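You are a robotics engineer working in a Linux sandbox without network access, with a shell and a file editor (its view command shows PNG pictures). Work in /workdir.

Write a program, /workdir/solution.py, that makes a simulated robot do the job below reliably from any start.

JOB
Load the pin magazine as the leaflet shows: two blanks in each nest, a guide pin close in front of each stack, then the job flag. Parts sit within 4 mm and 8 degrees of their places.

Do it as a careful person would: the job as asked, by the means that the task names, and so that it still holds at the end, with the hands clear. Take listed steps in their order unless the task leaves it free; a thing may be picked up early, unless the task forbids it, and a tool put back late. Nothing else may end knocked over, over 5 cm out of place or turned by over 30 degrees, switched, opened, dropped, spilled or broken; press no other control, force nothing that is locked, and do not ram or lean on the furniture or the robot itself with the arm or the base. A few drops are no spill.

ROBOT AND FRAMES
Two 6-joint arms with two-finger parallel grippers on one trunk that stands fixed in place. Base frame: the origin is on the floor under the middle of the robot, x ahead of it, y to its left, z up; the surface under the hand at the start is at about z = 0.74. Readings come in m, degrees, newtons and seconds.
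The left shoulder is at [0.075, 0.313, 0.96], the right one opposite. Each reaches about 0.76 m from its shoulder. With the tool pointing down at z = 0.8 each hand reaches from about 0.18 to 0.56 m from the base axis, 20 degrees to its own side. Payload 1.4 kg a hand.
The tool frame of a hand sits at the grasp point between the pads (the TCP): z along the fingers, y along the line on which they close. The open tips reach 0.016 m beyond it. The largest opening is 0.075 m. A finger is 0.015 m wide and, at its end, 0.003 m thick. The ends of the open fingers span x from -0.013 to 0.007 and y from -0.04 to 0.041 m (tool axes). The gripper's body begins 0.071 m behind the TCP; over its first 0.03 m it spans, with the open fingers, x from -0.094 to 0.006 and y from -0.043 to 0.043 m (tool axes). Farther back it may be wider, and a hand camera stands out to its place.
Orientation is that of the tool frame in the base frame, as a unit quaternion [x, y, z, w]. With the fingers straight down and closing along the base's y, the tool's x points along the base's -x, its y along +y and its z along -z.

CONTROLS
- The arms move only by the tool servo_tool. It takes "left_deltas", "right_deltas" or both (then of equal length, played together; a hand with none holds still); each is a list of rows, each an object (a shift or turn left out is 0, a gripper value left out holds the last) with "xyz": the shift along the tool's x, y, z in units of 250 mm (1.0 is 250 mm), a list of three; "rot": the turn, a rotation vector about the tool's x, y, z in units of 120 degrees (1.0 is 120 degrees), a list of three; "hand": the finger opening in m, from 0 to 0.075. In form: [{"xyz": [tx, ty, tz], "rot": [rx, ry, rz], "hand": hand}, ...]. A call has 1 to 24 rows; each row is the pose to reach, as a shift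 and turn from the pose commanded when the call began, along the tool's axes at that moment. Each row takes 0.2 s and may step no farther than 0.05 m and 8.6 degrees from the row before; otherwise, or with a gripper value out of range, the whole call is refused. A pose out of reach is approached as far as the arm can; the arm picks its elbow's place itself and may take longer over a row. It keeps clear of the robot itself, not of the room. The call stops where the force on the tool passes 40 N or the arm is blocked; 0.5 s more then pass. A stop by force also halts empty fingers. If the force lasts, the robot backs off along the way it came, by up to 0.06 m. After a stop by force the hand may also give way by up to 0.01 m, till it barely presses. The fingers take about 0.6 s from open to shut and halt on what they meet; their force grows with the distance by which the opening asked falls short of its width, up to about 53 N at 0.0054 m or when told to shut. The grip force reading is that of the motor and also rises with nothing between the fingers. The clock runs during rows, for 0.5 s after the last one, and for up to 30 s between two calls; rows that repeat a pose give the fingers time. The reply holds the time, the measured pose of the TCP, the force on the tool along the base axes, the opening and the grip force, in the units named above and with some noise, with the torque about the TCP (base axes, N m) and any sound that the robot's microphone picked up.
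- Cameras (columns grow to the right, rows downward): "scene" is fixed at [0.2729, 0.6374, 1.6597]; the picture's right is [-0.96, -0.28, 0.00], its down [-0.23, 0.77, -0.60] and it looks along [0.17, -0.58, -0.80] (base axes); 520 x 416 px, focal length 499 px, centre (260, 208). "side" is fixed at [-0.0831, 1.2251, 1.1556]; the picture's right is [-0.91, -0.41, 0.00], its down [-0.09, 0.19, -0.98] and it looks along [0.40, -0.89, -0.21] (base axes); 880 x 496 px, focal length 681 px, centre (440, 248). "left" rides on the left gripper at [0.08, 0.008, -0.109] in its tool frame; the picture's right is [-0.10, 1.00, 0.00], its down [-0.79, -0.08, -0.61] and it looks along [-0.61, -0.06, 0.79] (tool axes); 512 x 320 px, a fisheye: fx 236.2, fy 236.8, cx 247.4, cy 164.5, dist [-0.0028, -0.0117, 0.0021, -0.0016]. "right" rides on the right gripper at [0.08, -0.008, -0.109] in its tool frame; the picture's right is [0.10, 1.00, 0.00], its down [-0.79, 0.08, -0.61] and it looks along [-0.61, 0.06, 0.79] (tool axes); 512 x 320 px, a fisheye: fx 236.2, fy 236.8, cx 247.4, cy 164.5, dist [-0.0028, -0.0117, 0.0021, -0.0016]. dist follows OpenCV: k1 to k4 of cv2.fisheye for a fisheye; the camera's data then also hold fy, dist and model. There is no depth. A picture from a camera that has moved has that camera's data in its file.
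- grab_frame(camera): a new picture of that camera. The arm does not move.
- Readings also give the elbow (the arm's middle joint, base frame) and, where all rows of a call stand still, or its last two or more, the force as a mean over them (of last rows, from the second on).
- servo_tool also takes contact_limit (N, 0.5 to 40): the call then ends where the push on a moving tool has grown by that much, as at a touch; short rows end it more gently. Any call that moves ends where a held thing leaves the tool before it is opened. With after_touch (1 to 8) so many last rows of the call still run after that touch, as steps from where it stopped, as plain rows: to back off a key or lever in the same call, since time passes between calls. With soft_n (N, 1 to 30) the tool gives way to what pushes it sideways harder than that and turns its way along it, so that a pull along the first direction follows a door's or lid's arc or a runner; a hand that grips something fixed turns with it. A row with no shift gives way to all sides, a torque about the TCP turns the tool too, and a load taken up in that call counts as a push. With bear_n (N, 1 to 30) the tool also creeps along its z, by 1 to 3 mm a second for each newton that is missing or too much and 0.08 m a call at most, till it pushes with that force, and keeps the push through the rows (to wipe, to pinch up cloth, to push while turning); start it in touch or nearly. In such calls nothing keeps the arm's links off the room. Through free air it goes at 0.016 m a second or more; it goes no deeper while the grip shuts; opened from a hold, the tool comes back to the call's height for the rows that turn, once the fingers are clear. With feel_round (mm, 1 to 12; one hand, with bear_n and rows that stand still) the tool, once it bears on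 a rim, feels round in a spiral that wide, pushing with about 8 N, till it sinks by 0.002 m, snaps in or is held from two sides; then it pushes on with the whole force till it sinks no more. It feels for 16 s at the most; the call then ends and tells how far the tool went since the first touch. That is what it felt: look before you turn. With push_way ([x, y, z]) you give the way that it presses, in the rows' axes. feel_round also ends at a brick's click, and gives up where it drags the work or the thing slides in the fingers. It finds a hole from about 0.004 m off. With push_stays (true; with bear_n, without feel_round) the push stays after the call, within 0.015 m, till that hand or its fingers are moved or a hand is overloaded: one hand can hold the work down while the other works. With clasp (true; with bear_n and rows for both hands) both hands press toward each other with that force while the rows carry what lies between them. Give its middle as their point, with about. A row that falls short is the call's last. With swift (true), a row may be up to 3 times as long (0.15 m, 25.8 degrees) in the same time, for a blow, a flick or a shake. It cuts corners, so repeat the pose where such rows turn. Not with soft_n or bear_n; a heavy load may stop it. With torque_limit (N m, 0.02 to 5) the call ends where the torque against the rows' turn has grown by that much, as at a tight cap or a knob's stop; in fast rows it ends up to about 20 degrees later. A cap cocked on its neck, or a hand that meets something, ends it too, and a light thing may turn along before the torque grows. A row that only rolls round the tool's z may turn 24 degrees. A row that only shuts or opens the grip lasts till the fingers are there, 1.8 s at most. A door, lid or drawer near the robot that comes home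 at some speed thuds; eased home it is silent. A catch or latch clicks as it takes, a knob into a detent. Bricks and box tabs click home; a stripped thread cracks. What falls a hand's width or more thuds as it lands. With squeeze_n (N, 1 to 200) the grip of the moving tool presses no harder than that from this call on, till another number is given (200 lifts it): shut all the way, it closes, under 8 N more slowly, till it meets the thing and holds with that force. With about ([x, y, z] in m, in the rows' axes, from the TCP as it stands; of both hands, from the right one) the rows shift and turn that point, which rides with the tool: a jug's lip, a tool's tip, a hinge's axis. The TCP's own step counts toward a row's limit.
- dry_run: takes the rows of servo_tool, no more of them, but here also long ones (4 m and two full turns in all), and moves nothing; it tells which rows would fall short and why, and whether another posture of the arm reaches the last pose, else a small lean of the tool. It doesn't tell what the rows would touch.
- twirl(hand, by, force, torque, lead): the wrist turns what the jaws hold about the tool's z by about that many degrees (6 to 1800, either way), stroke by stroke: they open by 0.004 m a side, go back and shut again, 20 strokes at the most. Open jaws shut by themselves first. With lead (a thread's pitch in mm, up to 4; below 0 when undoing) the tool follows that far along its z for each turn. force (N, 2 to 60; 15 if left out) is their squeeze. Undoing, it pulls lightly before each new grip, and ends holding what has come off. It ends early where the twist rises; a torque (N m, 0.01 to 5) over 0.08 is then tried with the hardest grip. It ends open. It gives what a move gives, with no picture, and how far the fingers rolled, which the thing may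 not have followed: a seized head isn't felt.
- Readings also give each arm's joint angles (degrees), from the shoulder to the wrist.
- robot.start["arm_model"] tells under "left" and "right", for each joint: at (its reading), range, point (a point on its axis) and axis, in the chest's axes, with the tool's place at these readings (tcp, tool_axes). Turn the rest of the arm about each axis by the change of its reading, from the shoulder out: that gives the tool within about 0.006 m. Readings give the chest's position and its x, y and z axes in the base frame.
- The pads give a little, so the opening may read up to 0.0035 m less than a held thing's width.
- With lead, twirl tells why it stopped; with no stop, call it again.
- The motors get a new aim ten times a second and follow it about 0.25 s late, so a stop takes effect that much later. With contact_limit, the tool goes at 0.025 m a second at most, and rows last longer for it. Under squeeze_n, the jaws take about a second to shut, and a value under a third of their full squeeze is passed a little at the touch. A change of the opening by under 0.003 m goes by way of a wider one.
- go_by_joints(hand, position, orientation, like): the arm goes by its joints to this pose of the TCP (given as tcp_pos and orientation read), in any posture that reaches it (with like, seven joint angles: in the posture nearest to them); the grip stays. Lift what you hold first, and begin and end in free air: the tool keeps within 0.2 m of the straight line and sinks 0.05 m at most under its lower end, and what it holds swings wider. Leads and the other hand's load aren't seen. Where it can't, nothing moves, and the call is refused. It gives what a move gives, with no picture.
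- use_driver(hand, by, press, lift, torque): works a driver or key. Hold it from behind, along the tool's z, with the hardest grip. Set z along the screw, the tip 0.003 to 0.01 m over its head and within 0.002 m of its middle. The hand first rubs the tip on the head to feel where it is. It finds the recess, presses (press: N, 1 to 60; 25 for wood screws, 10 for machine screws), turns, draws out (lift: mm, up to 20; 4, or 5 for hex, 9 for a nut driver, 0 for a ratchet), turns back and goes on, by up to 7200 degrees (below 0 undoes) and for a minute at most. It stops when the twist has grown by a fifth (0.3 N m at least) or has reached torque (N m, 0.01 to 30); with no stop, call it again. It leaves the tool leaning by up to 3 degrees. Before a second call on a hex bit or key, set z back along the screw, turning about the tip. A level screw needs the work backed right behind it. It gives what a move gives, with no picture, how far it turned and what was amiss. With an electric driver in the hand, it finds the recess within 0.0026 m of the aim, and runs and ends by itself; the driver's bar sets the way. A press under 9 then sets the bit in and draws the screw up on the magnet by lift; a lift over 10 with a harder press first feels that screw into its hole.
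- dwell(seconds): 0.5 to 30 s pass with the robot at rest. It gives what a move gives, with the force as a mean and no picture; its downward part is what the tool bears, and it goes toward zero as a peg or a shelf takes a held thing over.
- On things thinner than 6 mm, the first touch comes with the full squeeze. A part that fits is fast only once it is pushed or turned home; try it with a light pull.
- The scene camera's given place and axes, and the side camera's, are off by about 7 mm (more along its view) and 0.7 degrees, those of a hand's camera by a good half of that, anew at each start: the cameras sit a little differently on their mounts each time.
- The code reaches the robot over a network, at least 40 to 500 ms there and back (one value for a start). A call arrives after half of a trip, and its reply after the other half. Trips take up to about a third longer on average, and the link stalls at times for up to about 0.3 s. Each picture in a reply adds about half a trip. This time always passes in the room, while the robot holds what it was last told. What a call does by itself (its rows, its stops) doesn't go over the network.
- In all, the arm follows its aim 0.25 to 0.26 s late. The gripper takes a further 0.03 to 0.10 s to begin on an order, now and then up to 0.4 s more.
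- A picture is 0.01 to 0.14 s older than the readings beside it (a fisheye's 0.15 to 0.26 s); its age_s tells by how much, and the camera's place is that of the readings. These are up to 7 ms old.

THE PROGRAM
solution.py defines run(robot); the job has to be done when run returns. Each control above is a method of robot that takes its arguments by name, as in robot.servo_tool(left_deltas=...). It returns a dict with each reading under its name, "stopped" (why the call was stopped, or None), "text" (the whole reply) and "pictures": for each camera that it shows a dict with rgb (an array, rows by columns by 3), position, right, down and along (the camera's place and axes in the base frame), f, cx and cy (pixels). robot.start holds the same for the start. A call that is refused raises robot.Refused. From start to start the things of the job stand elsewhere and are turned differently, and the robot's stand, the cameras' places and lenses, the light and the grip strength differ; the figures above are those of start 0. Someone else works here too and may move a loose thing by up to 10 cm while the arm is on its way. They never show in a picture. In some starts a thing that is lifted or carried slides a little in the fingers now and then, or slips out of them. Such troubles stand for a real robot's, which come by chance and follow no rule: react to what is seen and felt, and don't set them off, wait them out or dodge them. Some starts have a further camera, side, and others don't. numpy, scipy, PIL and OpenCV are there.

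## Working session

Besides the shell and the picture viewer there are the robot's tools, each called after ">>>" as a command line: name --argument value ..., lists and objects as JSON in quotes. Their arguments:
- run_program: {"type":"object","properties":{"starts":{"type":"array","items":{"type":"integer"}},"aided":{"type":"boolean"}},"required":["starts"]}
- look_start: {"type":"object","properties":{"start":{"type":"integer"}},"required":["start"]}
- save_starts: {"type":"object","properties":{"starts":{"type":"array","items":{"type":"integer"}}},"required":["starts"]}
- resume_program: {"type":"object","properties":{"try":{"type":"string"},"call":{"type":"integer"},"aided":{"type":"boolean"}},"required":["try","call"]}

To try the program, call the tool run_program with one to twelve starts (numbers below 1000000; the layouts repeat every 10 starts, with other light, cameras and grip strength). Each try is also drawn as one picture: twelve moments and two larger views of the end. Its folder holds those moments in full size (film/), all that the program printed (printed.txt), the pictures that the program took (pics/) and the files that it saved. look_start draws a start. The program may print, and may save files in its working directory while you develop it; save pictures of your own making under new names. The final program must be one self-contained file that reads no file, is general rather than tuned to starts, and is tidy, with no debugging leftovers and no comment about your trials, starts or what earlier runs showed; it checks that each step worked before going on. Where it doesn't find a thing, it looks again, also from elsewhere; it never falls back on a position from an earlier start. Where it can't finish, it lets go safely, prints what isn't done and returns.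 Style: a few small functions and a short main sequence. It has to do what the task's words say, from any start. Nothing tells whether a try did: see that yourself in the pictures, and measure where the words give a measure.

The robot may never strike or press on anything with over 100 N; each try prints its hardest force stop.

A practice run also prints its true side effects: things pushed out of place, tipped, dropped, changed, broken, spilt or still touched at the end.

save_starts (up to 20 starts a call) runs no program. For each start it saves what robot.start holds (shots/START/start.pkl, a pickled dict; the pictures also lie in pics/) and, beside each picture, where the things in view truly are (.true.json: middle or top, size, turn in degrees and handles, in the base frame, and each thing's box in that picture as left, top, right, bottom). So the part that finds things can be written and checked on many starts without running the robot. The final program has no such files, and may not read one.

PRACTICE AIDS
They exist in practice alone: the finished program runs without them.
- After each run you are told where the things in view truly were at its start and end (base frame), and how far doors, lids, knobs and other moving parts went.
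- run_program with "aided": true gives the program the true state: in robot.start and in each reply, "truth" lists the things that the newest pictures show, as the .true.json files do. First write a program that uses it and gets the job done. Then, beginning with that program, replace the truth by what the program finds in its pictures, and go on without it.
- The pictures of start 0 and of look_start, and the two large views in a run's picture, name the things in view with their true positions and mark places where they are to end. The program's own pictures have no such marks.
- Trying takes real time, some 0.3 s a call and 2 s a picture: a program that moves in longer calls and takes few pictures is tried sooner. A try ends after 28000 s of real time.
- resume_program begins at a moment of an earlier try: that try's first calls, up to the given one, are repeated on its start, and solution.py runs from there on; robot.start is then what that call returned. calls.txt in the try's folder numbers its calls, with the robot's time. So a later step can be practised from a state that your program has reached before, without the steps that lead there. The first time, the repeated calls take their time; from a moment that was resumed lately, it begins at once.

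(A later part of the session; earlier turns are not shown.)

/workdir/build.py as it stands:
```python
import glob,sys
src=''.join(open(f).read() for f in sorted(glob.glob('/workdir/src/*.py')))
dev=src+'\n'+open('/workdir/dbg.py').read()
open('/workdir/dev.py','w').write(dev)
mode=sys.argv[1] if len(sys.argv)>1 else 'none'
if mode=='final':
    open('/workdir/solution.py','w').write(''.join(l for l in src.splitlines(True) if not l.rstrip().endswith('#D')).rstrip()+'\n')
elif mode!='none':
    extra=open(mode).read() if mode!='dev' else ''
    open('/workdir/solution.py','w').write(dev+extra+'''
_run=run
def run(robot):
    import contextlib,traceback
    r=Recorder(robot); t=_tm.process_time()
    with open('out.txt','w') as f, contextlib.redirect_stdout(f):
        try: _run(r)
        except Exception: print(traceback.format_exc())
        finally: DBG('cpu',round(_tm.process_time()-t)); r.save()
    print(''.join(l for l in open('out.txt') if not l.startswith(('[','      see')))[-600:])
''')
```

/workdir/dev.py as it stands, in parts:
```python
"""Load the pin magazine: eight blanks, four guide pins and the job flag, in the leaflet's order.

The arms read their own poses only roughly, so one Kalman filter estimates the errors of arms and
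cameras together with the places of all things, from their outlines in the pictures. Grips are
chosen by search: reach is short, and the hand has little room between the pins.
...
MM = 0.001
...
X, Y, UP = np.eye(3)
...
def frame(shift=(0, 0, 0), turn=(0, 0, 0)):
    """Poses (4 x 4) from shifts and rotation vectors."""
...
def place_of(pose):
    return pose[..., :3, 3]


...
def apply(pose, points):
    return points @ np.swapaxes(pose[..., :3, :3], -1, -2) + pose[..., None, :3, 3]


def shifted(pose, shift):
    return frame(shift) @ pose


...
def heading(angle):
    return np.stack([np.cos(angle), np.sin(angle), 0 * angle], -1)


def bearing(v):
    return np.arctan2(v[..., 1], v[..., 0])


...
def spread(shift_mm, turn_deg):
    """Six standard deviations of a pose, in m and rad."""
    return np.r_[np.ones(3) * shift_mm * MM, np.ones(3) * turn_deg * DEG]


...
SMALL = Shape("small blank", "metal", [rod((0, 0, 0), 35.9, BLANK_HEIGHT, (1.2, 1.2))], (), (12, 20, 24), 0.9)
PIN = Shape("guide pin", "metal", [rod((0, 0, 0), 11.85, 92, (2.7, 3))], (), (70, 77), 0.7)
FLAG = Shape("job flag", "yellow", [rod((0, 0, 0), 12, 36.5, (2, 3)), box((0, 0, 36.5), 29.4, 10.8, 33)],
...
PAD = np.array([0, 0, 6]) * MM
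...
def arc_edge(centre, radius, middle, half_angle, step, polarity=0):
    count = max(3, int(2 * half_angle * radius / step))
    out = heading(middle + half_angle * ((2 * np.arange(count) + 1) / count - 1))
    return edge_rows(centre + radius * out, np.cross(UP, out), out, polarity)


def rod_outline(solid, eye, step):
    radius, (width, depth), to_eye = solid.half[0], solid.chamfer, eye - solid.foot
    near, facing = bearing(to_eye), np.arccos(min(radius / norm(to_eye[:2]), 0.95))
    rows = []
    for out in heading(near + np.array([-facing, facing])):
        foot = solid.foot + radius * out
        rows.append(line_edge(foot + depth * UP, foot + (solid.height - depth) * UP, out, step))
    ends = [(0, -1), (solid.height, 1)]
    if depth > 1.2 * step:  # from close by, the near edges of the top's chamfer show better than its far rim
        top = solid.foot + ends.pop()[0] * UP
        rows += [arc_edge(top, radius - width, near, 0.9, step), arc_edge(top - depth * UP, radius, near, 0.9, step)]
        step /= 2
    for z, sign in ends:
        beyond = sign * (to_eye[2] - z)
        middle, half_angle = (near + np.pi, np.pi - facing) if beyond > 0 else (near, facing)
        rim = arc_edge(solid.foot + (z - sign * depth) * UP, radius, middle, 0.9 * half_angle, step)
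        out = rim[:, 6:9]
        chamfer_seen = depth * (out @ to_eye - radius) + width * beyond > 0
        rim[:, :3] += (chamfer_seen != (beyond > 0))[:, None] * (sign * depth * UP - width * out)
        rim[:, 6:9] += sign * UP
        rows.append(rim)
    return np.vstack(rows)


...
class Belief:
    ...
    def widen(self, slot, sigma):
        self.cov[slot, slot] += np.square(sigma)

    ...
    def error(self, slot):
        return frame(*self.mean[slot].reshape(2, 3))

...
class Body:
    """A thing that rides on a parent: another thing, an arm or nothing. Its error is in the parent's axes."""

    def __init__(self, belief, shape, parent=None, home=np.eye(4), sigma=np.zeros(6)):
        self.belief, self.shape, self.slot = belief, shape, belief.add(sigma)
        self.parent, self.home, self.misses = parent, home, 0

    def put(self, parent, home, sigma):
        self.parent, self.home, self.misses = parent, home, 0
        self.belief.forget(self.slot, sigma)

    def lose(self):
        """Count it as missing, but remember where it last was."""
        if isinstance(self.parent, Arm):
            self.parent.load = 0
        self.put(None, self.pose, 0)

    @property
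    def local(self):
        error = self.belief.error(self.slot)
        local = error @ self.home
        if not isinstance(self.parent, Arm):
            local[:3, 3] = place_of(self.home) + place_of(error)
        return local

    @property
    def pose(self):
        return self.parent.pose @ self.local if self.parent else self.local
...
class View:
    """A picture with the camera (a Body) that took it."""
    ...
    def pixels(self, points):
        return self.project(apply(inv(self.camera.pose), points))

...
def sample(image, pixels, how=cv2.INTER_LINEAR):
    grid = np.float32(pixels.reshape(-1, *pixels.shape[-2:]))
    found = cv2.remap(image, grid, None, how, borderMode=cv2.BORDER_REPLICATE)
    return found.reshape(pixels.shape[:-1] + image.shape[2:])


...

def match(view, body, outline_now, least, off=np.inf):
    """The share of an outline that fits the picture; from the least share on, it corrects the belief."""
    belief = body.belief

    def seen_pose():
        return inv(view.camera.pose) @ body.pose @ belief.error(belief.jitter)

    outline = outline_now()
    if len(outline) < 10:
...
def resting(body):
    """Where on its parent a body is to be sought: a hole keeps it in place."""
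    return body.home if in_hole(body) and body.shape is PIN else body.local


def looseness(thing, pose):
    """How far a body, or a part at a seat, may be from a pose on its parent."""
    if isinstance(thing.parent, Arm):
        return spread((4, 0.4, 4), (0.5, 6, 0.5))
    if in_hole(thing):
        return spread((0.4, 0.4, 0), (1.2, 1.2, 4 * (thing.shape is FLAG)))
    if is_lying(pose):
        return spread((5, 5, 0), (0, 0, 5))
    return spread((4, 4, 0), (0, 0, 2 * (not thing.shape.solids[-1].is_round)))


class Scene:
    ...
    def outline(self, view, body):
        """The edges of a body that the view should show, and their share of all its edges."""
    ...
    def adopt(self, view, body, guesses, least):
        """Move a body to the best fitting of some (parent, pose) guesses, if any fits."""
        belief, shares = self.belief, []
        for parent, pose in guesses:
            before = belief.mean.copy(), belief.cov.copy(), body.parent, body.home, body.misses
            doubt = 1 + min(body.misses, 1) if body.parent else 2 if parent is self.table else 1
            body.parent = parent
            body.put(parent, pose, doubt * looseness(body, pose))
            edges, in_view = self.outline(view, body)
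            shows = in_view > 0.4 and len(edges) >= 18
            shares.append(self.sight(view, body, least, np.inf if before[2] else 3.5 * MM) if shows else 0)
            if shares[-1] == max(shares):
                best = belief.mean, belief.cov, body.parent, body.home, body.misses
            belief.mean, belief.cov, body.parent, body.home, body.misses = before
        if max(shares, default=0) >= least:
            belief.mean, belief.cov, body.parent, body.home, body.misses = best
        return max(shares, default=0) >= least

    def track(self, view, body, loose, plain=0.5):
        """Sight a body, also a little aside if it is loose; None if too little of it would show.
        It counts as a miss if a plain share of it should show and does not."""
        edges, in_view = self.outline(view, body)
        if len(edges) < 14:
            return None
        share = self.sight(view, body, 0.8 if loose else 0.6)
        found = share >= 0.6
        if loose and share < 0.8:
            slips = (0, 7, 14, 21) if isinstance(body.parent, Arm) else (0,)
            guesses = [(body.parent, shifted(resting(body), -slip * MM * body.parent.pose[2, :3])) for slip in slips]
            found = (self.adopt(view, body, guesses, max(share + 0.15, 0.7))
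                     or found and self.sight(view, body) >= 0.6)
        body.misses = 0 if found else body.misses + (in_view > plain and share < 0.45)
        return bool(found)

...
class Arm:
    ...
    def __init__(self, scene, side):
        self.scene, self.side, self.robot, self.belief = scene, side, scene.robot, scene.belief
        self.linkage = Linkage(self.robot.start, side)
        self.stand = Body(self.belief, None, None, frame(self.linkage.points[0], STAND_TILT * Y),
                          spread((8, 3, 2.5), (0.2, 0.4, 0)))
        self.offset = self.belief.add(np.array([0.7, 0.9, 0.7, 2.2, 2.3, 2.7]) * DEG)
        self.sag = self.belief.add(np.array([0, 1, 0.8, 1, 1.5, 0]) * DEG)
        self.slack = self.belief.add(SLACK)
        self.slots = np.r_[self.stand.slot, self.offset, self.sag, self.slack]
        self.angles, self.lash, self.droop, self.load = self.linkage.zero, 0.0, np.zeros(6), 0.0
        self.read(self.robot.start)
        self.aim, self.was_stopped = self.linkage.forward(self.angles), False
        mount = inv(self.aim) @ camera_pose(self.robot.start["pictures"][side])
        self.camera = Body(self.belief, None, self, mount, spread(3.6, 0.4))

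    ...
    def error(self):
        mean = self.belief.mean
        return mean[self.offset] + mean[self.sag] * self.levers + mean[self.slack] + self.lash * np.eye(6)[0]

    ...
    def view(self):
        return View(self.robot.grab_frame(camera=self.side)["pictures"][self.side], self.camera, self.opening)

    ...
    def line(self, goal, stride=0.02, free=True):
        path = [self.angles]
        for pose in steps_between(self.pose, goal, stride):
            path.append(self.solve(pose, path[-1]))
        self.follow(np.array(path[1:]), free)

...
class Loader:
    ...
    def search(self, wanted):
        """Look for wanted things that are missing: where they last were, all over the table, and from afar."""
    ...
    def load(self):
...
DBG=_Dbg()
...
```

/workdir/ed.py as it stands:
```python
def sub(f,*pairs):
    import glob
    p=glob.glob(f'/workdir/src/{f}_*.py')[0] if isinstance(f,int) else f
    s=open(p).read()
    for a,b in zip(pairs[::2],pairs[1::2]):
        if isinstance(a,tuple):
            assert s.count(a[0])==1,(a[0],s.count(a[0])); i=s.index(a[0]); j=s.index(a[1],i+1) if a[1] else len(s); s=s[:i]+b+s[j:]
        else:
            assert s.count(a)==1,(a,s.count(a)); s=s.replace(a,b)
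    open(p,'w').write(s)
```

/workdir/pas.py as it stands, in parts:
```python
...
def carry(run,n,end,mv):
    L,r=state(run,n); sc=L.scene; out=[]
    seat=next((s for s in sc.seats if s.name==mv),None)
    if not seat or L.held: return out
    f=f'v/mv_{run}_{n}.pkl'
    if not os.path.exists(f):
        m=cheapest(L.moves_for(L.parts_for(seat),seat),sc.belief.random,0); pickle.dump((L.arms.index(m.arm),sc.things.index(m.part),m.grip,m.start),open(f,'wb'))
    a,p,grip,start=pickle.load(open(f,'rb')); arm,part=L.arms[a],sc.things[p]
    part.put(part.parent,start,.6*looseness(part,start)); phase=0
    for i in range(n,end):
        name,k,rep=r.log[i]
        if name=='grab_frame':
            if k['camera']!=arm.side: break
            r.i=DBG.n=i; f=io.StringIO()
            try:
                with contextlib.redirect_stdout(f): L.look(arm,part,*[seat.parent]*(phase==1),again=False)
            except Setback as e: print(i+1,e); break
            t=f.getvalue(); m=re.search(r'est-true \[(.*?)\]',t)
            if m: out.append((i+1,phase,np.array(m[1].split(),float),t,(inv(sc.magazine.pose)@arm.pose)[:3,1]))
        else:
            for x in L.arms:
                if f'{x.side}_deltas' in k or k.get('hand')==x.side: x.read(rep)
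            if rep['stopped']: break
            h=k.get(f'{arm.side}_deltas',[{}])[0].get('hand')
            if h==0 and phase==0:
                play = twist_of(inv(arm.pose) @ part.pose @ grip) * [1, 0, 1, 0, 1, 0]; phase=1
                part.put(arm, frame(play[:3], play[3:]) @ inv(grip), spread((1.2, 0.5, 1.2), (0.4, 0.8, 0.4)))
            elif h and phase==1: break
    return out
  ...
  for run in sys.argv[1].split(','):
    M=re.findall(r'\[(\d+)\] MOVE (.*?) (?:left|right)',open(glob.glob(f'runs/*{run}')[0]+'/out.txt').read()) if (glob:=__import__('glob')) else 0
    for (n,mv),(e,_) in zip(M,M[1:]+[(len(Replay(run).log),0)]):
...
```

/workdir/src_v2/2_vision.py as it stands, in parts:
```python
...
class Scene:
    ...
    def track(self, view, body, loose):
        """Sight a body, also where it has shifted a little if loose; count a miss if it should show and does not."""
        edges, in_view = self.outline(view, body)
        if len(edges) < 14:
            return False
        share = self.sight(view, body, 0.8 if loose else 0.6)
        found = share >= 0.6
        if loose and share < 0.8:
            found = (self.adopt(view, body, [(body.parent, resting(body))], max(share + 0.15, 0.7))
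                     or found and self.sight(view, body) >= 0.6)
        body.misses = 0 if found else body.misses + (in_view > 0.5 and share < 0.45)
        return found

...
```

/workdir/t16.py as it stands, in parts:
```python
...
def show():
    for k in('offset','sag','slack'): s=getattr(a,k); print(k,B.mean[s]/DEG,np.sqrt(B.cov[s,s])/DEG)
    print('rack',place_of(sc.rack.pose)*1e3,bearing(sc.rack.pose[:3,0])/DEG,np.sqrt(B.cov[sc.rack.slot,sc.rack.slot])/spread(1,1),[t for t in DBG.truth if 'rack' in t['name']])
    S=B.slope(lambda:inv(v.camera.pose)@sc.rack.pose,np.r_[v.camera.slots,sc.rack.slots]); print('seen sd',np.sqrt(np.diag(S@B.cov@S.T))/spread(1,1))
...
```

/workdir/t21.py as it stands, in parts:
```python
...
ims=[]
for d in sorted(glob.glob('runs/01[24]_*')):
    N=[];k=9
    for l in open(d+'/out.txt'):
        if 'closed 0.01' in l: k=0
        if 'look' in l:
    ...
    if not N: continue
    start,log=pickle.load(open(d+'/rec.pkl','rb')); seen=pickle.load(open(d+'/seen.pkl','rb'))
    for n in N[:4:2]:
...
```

View /workdir/v/a.png

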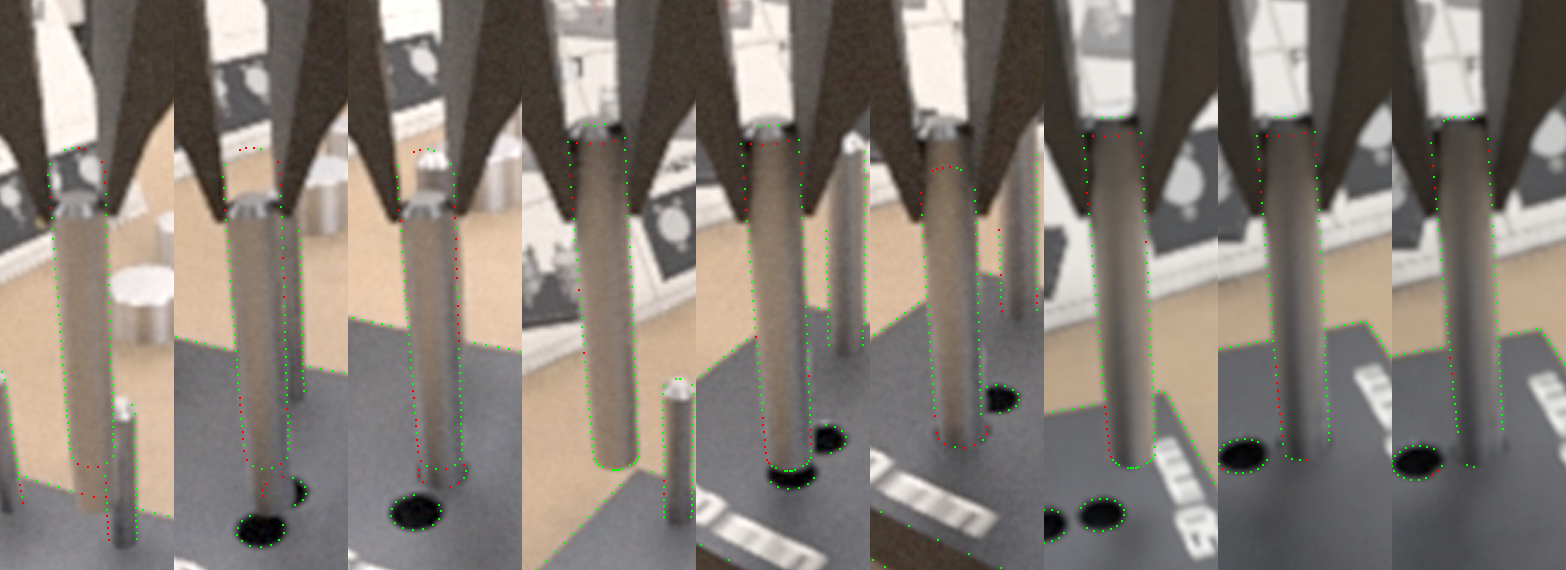

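```bash
cd /workdir; export OMP_NUM_THREADS=1 OPENBLAS_NUM_THREADS=1; python - <<'E'
from ed import sub
sub(1,('''    ends = [(0, -1), (solid.height, 1)]
''','''    for z, sign in ends'''),'''    ends, top = [(0, -1), (solid.height, 1)], solid.foot + solid.height * UP
    if depth > 2 * MM and norm(eye - top) < 0.16:  # the chamfer's near edges show better than the far rim
        rows += [arc_edge(top, radius - width, near, 0.9, step), arc_edge(top - depth * UP, radius, near, 0.9, step)]
        ends, step = ends[:1], 0.7 * step
''','''11.85, 92, (2.7, 3))]''','''11.85, 92, (2.5, 2.3))]''')
sub(2,'''            slips = (0, 7, 14, 21) if isinstance(body.parent, Arm) else (0,)
            guesses = [(body.parent, shifted(resting(body), -slip * MM * body.parent.pose[2, :3])) for slip in slips]
            found = (self.adopt(view, body, guesses, max(share + 0.15, 0.7))
''','''            found = (self.adopt(view, body, [(body.parent, resting(body))], max(share + 0.15, 0.7))
''',
('''        error = self.belief.error(self.slot)
''','''    @property
    def pose(self):
        return self.parent.pose'''),'''        if isinstance(self.parent, Arm):
            pivot = frame(PAD, np.arctan2(self.home[0, 2], self.home[2, 2]) * Y)
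            return pivot @ self.belief.error(self.slot) @ inv(pivot) @ self.home
        local = self.belief.error(self.slot) @ self.home
        local[:3, 3] = place_of(self.home) + self.belief.mean[self.slot[:3]]
        return local

''',
'''    """A thing that rides on a parent: another thing, an arm or nothing. Its error is in the parent's axes."""''',
'''    """A thing that rides on a parent: another thing, an arm or nothing. Its error is in the parent's axes;
    in a hand it turns about the pads, and z runs along the thing."""''',
'''        return spread((4, 0.4, 4), (0.5, 6, 0.5))''',
'''        return spread((1, 0.4, 1), (0.5, 1, 0.5)) if thing.shape is PIN else spread((2, 0.4, 6), (0.5, 5, 0.5))''',
'''def match(view, body''','''def pin_rise(view, pin):
    """How much higher than believed the smooth shank of a pin ends at its top; 0 if that does not show."""
    solid, eye = PIN.solids[0], place_of(inv(pin.pose) @ view.camera.pose)
    rises = np.arange(-30, 20, 0.5) * MM
    across = solid.half[0] * heading(bearing(eye) + np.linspace(-0.6, 0.6, 7))
    points = across + np.outer(solid.height - solid.chamfer[1] + rises, UP)[:, None]
    shades = np.log(sample(view.image, view.pixels(apply(pin.pose, points))).mean(-1) + 20)
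    change = abs(shades[2:] - shades[:-2]).mean(1)
    DBG.cands.append(change)  #D
    ends = np.flatnonzero((change[:-1] > 0.06) & (change[:-1] > change[1:]))
    return rises[ends[0] + 1] if len(ends) else 0.0


def match(view, body''',
'''        edges, in_view = self.outline(view, body)
        if len(edges) < 14:''','''        if body.shape is PIN and body.parent is view.camera.parent and abs(rise := pin_rise(view, body)) > 1.5 * MM:
            DBG.line.append(f"RISE{rise * 1e3:.1f}")  #D
            body.home = body.home @ frame(rise * UP)
            self.belief.widen(body.slot, spread(UP, 0))
        edges, in_view = self.outline(view, body)
        if len(edges) < 14:''')
sub(3,'''        self.camera = Body(self.belief, None, self, mount, spread(3.6, 0.4))''','''        self.camera = Body(self.belief, None, self, mount, spread((3, 3, 6), 0.4))''')
E
cat > t23.py <<'E'
from dev import *
import pickle,glob,re
np.set_printoptions(precision=2,suppress=True,linewidth=200)
class O: pass
for d in sorted(glob.glob('runs/01[24]_*')):
    N=[];k=99
    for l in open(d+'/out.txt'):
        if 'closed 0.01' in l: k=0
        if 'look' in l:
            k+=1
            if k<5: N.append((int(l[1:l.index(']')]),float((re.search(r'est-true \[(.*?)\]',l) or [0,'nan'])[1].split()[-1])))
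    if not N: continue
    start,log=pickle.load(open(d+'/rec.pkl','rb')); seen=pickle.load(open(d+'/seen.pkl','rb')); out=[]
    for n,ez in N:
        T=[s[2] for s in seen if s[0]==n and s[1]=='guide pin' and s[4]]
        if not T: continue
        cam,pin=O(),O(); cam.pose=np.eye(4); pin.pose=T[0]; v=View(list(log[n-1][2]['pictures'].values())[0],cam)
        r=pin_rise(v,pin)/MM; c=DBG.cands[-1]; i=int(59-2*ez); out.append((r+ez,c[:max(i-6,1)].max(),c[i-3:i+4].max()))
    o=np.array(out); print(d[5:],len(o),'err',np.percentile(o[:,0],[0,10,50,90,100]),'noise',np.percentile(o[:,1],[50,100]),'peak',np.percentile(o[:,2],[0,10,50]))
E
python build.py; python t23.py
```

```text
012_start20 16 err [-0.1   0.05  0.5   1.    1.5 ] noise [0.04 0.05] peak [0.11 0.12 0.14]
012_start21 16 err [-0.6  -0.45 -0.05  0.35  1.8 ] noise [0.04 0.04] peak [0.13 0.14 0.34]
012_start22 20 err [-0.4  -0.3  -0.1   0.51  0.9 ] noise [0.04 0.06] peak [0.31 0.33 0.39]
012_start25 20 err [-9.4  -2.15 -0.65  0.13  2.8 ] noise [0.04 0.33] peak [0.1  0.11 0.27]
012_start26 40 err [-1.   -0.71 -0.3   0.3   0.5 ] noise [0.04 0.06] peak [0.15 0.19 0.46]
012_start29 32 err [-3.8  -2.76 -0.4   0.1   0.3 ] noise [0.04 0.07] peak [0.13 0.15 0.46]
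012_start32 16 err [-0.7  -0.65  0.    0.3   0.4 ] noise [0.04 0.06] peak [0.15 0.16 0.28]
014_start23 16 err [-2.6  -1.65 -0.75 -0.2   1.7 ] noise [0.03 0.11] peak [0.35 0.37 0.45]
014_start32 16 err [-1.1  -0.85 -0.25  0.05  0.2 ] noise [0.04 0.05] peak [0.08 0.09 0.23]
```

```bash
cd /workdir && ls && wc -l src/*.py && cat build.py && cat src/1_geometry.py
```

```text
L1.py
build.py
dbg.py
dev.py
ed.py
fits.pkl
fits2.pkl
kin.py
lay.py
lg.sh
lib0.py
lib1.py
mont.py
mont2.py
obs.pkl
ov.py
pas.py
pics
rp.py
runs
seen.pkl
sheet.py
shots
solution.py
src
src_v1
src_v2
st.py
start0
t1.py
t10.py
t11.py
t12.py
t13.py
t14.py
t15.py
t16.py
t17.py
t18.py
t19.py
t2.py
t20.py
t21.py
t22.py
t23.py
t3.py
t4.py
t5.py
t6.py
t7.py
t8.py
t9.py
tf.py
tf2.py
tf3.py
th.py
tm.py
tp.py
tp2.py
tq.py
tq2.py
ts.py
v
vis0.py
vis1.py
x1.py
x2.py
z.py
zm.py
  308 src/1_geometry.py
  509 src/2_vision.py
  244 src/3_arm.py
  190 src/4_plan.py
  305 src/5_job.py
 1556 total
import glob,sys
src=''.join(open(f).read() for f in sorted(glob.glob('/workdir/src/*.py')))
dev=src+'\n'+open('/workdir/dbg.py').read()
open('/workdir/dev.py','w').write(dev)
mode=sys.argv[1] if len(sys.argv)>1 else 'none'
if mode=='final':
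    open('/workdir/solution.py','w').write(''.join(l for l in src.splitlines(True) if not l.rstrip().endswith('#D')).rstrip()+'\n')
elif mode!='none':
    extra=open(mode).read() if mode!='dev' else ''
    open('/workdir/solution.py','w').write(dev+extra+'''
_run=run
def run(robot):
    import contextlib,traceback
    r=Recorder(robot); t=_tm.process_time()
    with open('out.txt','w') as f, contextlib.redirect_stdout(f):
        try: _run(r)
        except Exception: print(traceback.format_exc())
        finally: DBG('cpu',round(_tm.process_time()-t)); r.save()
    print(''.join(l for l in open('out.txt') if not l.startswith(('[','      see')))[-600:])
''')
"""Load the pin magazine: eight blanks, four guide pins and the job flag, in the leaflet's order.

The arms read their own poses only roughly, so one Kalman filter estimates the errors of arms and
cameras together with the places of all things, from their outlines in the pictures. Grips are
chosen by search: reach is short, and the hand has little room between the pins.
"""
from collections import Counter, namedtuple
from itertools import product

import cv2
import numpy as np
from numpy.linalg import inv, norm
from scipy.spatial.transform import Rotation

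MM = 0.001
DEG = np.pi / 180
TABLE = 0.74
X, Y, UP = np.eye(3)


class Setback(Exception):
    """A step did not work out; the message tells what was seen or felt."""


# ---------------------------------------------------------------- poses

def frame(shift=(0, 0, 0), turn=(0, 0, 0)):
    """Poses (4 x 4) from shifts and rotation vectors."""
    shift, turn = np.broadcast_arrays(np.asarray(shift, float), np.asarray(turn, float))
    pose = np.zeros(shift.shape[:-1] + (4, 4))
    turns = Rotation.from_rotvec(turn.reshape(-1, 3).copy()).as_matrix()
    pose[..., :3, :3] = turns.reshape(shift.shape + (3,))
    pose[..., :3, 3] = shift
    pose[..., 3, 3] = 1
    return pose


def turn_of(pose):
    turns = Rotation.from_matrix(pose[..., :3, :3].reshape(-1, 3, 3)).as_rotvec()
    return turns.reshape(pose.shape[:-2] + (3,))


def place_of(pose):
    return pose[..., :3, 3]


def twist_of(pose):
    return np.concatenate([place_of(pose), turn_of(pose)], -1)


def apply(pose, points):
    return points @ np.swapaxes(pose[..., :3, :3], -1, -2) + pose[..., None, :3, 3]


def shifted(pose, shift):
    return frame(shift) @ pose


def unit(v):
    return v / (norm(v, axis=-1, keepdims=True) + 1e-12)


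def level(v):
    return v * np.array([1, 1, 0])


def heading(angle):
    return np.stack([np.cos(angle), np.sin(angle), 0 * angle], -1)


def bearing(v):
    return np.arctan2(v[..., 1], v[..., 0])


def wrapped(angle):
    return (angle + np.pi) % (2 * np.pi) - np.pi


def spread(shift_mm, turn_deg):
    """Six standard deviations of a pose, in m and rad."""
    return np.r_[np.ones(3) * shift_mm * MM, np.ones(3) * turn_deg * DEG]


def hand_turn(spin, pitch):
    """The tool tipped by pitch from straight down toward the bearing spin; the jaws close level."""
    spin, pitch = np.broadcast_arrays(spin, pitch)
    return frame(turn=spin[..., None] * UP) @ frame(turn=(np.pi - pitch[..., None]) * Y)


# ---------------------------------------------------------------- shapes

# An upright box or cylinder; foot is the middle of its underside, chamfer a width and a depth.
Solid = namedtuple("Solid", "foot half height is_round chamfer")
# Tip heights: how many mm above its foot the fingertips may be on a gripped thing, the firmer grip first.
Shape = namedtuple("Shape", "name material solids holes tip_heights weight", defaults=((), (), 0))
Seat = namedtuple("Seat", "name shape parent pose")


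def box(foot, length, width, height):
    return Solid(np.array(foot) * MM, np.array([length, width]) * MM / 2, height * MM, False, None)


def rod(foot, diameter, height, chamfer):
    return Solid(np.array(foot) * MM, np.full(2, diameter * MM / 2), height * MM, True, np.array(chamfer) * MM)


# The magazine's own axes, in mm: x along its row of nests, y toward its fixed pins.
NESTS = (-129, -43, 43, 129)
PLATE, HOLE_FLOOR, BLANK_HEIGHT = 24, 6, 32
BACK_ROW, INNER_ROW, OUTER_ROW, FLAG_ROW = 36.8, -5.4, -21.4, -35
HOLE_RADIUS = 6.4 * MM
RACK_HOLES = np.array([(x, y, HOLE_FLOOR) for x, y in ((-45, -25), (0, -25), (45, -25), (-45, 25), (45, 25))]) * MM

MAGAZINE = Shape(
    "magazine", "black",
    [box((0, 0, 2), 356, 110, PLATE - 2)]
    + [rod((x + side, BACK_ROW, HOLE_FLOOR), 11.85, 92, (4, 4)) for x in NESTS for side in (-17, 17)],
    np.array([(x, y, PLATE - 0.5) for x, y in [*product(NESTS, (INNER_ROW, OUTER_ROW)), (0, FLAG_ROW)]]) * MM)
RACK = Shape("rack", "blue", [box((0, 0, 0), 134, 94, 26)])
LARGE = Shape("large blank", "metal", [rod((0, 0, 0), 50, BLANK_HEIGHT, (1.2, 1.2))], (), (12, 20, 24), 1.7)
SMALL = Shape("small blank", "metal", [rod((0, 0, 0), 35.9, BLANK_HEIGHT, (1.2, 1.2))], (), (12, 20, 24), 0.9)
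PIN = Shape("guide pin", "metal", [rod((0, 0, 0), 11.85, 92, (2.5, 2.3))], (), (70, 77), 0.7)
FLAG = Shape("job flag", "yellow", [rod((0, 0, 0), 12, 36.5, (2, 3)), box((0, 0, 36.5), 29.4, 10.8, 33)],
             (), (46, 55), 0.2)
BEAM = box((70, 0, 810), 230, 860, 72)

# A finger in the tool's axes: at each z its thickness and the x of its slanted edge.
FINGER_Z = np.array([-55, -36, -24, -18, -10, -5, 4, 16]) * MM
FINGER_THICKNESS = np.array([23.8, 17.5, 12.3, 9.7, 7.5, 6.1, 4.75, 2.6]) * MM
FINGER_SLANT = np.array([-94, -50, -33.2, -29.5, -24.6, -21.3, -15.4, -4]) * MM
TIP = np.array([6.5, 0, 16]) * MM
TIP_CORNERS = np.array([TIP, (FINGER_SLANT[-1], 0, TIP[2])])
PAD = np.array([0, 0, 6]) * MM
WIDEST = 75 * MM


def is_blank(shape):
    return shape is LARGE or shape is SMALL


def is_lying(pose):
    return pose[2, 2] < 0.6


def in_hole(thing):
    """Whether a part, or a seat, is a pin's or the flag's in the magazine or the rack."""
    return not is_blank(thing.shape) and thing.parent.shape is not None


def laid_down(shape):
    """The pose of a part that lies along x with its middle over the origin, and the box of its lower half."""
    top = shape.solids[-1]
    length, radius = top.foot[2] + top.height, shape.solids[0].half[0]
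    pose = frame((-length / 2, 0, radius), np.pi / 2 * Y) @ frame(turn=np.pi / 2 * UP)
    return pose, box((0, 0, 0), length / MM, (top.half[0] + radius) / MM, 1.2 * radius / MM)


def seats_of(magazine):
    """The places to fill, in the leaflet's order."""
    nests = [(n, NESTS[n - 1], shape, row) for shape, row, numbers in
             ((LARGE, OUTER_ROW, (1, 4)), (SMALL, INNER_ROW, (2, 3))) for n in numbers]
    seats = []
    for (layer, word), (n, x, shape, _) in product(enumerate(("lower", "upper")), nests):
        y = BACK_ROW - np.sqrt((shape.solids[0].half[0] / MM + 6) ** 2 - 17 ** 2)
        seats.append((f"the {word} blank of nest {n}", shape, (x, y, PLATE + layer * BLANK_HEIGHT)))
    seats += [(f"the guide pin of nest {n}", PIN, (x, row, HOLE_FLOOR)) for n, x, _, row in nests]
    seats.append(("the job flag", FLAG, (0, FLAG_ROW, HOLE_FLOOR)))
    return [Seat(name, shape, magazine, frame(np.array(place) * MM)) for name, shape, place in seats]


def lattice(xs, ys, zs):
    return np.stack(np.meshgrid(xs, ys, zs, indexing="ij"), -1).reshape(-1, 3)


def finger_points(opening, side):
    rows = []
    for z in np.r_[16:-20:-4, -20:-56:-7] * MM:
        xs = np.linspace(np.interp(z, FINGER_Z, FINGER_SLANT), TIP[0], 4)
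        ys = opening / 2 + np.linspace(0, np.interp(z, FINGER_Z, FINGER_THICKNESS), 2 + (z < -0.02))
        rows.append(lattice(xs, side * ys, [z]))
    return np.vstack(rows)


def palm_points(opening):
    half = max(opening / 2 + 26 * MM, 50 * MM)
    return lattice(np.array([-96, -40, -15, 9]) * MM, np.linspace(-half, half, 11), [-0.055, -0.07, -0.085])


def hand_points(opening):
    """Points on fingers, palm, wrist and camera; the camera's lie a little outside it."""
    edge = np.array([-13, 0, 13]) * MM
    camera = apply(frame((0.087, 0, -0.118), -37 * DEG * Y), lattice(edge, 1.7 * edge, edge))
    stalk = lattice(np.arange(-0.01, 0.08, 0.01), edge, [-0.112])
    wrist = lattice([-0.01], 2 * edge, np.arange(-0.2, -0.09, 0.015))
    return np.vstack([finger_points(opening, 1), finger_points(opening, -1), palm_points(opening),
                      camera, stalk, wrist])


def solid_points(solid):
    ring = heading(np.arange(0, 360, 22.5) * DEG)
    if not solid.is_round:
        ring /= abs(ring).max(1, keepdims=True)
    return np.vstack([solid.foot + ring * np.r_[solid.half, 0] + z * UP for z in np.linspace(0, solid.height, 4)])


def shape_points(shape):
    return np.vstack([solid_points(solid) for solid in shape.solids])


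def solid_distance(solid, points):
    """How far points lie outside a solid; below zero inside it."""
    p = points - solid.foot
    if solid.is_round:
        side = np.hypot(p[..., 0], p[..., 1]) - solid.half[0]
    else:
        over = abs(p[..., :2]) - solid.half
        side = norm(np.maximum(over, 0), axis=-1) + np.minimum(over.max(-1), 0)
    end = abs(p[..., 2] - solid.height / 2) - solid.height / 2
    return np.hypot(np.maximum(side, 0), np.maximum(end, 0)) + np.minimum(np.maximum(side, end), 0)


def solid_hides(solid, eye, points):
    """Whether the solid, a little widened, lies between the eye and each point."""
    start, ray, half = eye - solid.foot, points - eye + 1e-9, solid.half + 1.5 * MM
    slabs = np.sort([(np.r_[-half, -MM] - start) / ray, (np.r_[half, solid.height - MM] - start) / ray], 0)
    enter, leave = slabs[0].max(1), slabs[1].min(1)
    if solid.is_round:
        square, along = (ray[:, :2] ** 2).sum(1), ray[:, :2] @ start[:2]
        root = np.sqrt(np.maximum(along ** 2 - square * (start[:2] @ start[:2] - half[0] ** 2), 0))
        enter, leave = np.maximum(enter, (-along - root) / square), np.minimum(leave, (root - along) / square)
    return (enter < leave) & (enter < 1) & (leave > 0)


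# ---------------------------------------------------------------- outlines
# An outline has one row for each edge point: place, tangent, outward direction and polarity
# (1: brighter outside, -1: darker outside, 0: any change of colour).

def edge_rows(points, tangent, outward, polarity):
    return np.column_stack([*np.broadcast_arrays(points, tangent, outward), np.full(len(points), polarity)])


def line_edge(a, b, outward, step, polarity=0):
    count = max(2, int(norm(b - a) / step))
    return edge_rows(a + np.outer(np.arange(count) + 0.5, b - a) / count, unit(b - a), outward, polarity)


def arc_edge(centre, radius, middle, half_angle, step, polarity=0):
    count = max(3, int(2 * half_angle * radius / step))
    out = heading(middle + half_angle * ((2 * np.arange(count) + 1) / count - 1))
    return edge_rows(centre + radius * out, np.cross(UP, out), out, polarity)


def rod_outline(solid, eye, step):
    radius, (width, depth), to_eye = solid.half[0], solid.chamfer, eye - solid.foot
    near, facing = bearing(to_eye), np.arccos(min(radius / norm(to_eye[:2]), 0.95))
    rows = []
    for out in heading(near + np.array([-facing, facing])):
        foot = solid.foot + radius * out
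        rows.append(line_edge(foot + depth * UP, foot + (solid.height - depth) * UP, out, step))
    ends, top = [(0, -1), (solid.height, 1)], solid.foot + solid.height * UP
    if depth > 2 * MM and norm(eye - top) < 0.16:  # the chamfer's near edges show better than the far rim
        rows += [arc_edge(top, radius - width, near, 0.9, step), arc_edge(top - depth * UP, radius, near, 0.9, step)]
        ends, step = ends[:1], 0.7 * step
    for z, sign in ends:
        beyond = sign * (to_eye[2] - z)
        middle, half_angle = (near + np.pi, np.pi - facing) if beyond > 0 else (near, facing)
        rim = arc_edge(solid.foot + (z - sign * depth) * UP, radius, middle, 0.9 * half_angle, step)
        out = rim[:, 6:9]
        chamfer_seen = depth * (out @ to_eye - radius) + width * beyond > 0
        rim[:, :3] += (chamfer_seen != (beyond > 0))[:, None] * (sign * depth * UP - width * out)
        rim[:, 6:9] += sign * UP
        rows.append(rim)
    return np.vstack(rows)


def box_outline(solid, eye, step, dark):
    corners = solid.foot + np.array([(-1, -1, 0), (1, -1, 0), (1, 1, 0), (-1, 1, 0)]) * np.r_[solid.half, 0]
    faces, top = np.array([-Y, X, Y, -X]), solid.height * UP
    seen = ((eye - corners) * faces).sum(1) > 0
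    from_above = eye[2] > solid.foot[2] + solid.height
    rows = []
    for i, (a, b) in enumerate(zip(corners, np.roll(corners, -1, 0))):
        if seen[i]:
            rows += [line_edge(a, b, faces[i], step, dark), line_edge(a + top, b + top, faces[i], 2 * step, -dark)]
        elif from_above:
            rows.append(line_edge(a + top, b + top, faces[i], step, dark))
        if seen[i] != seen[i - 1]:
            rows.append(line_edge(a, a + top, faces[i] + faces[i - 1], step, dark))
    return np.vstack(rows)


def holes_outline(holes, step):
    rows = np.vstack([arc_edge(hole, HOLE_RADIUS, 0, np.pi, step, 1) for hole in holes])
    to_neighbour = np.sort(norm(rows[:, None, :3] - holes, axis=2), 1)[:, 1]
    return rows[to_neighbour > HOLE_RADIUS + 4.5 * MM]


def fingers_outline(opening):
    rows = []
    for side in (1, -1):
        inner = np.column_stack([FINGER_SLANT, np.full(len(FINGER_Z), side * opening / 2), FINGER_Z])
        outer = inner * [0, 1, 1] + TIP[0] * X + np.outer(side * FINGER_THICKNESS, Y)
        inner = np.vstack([inner[2:], TIP + side * opening / 2 * Y])
        for chain, out in ((outer[1:], side * Y), (inner, -side * Y)):
            rows += [line_edge(a, b, out, 2 * MM, 1) for a, b in zip(chain, chain[1:])]
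    return np.vstack(rows)
```

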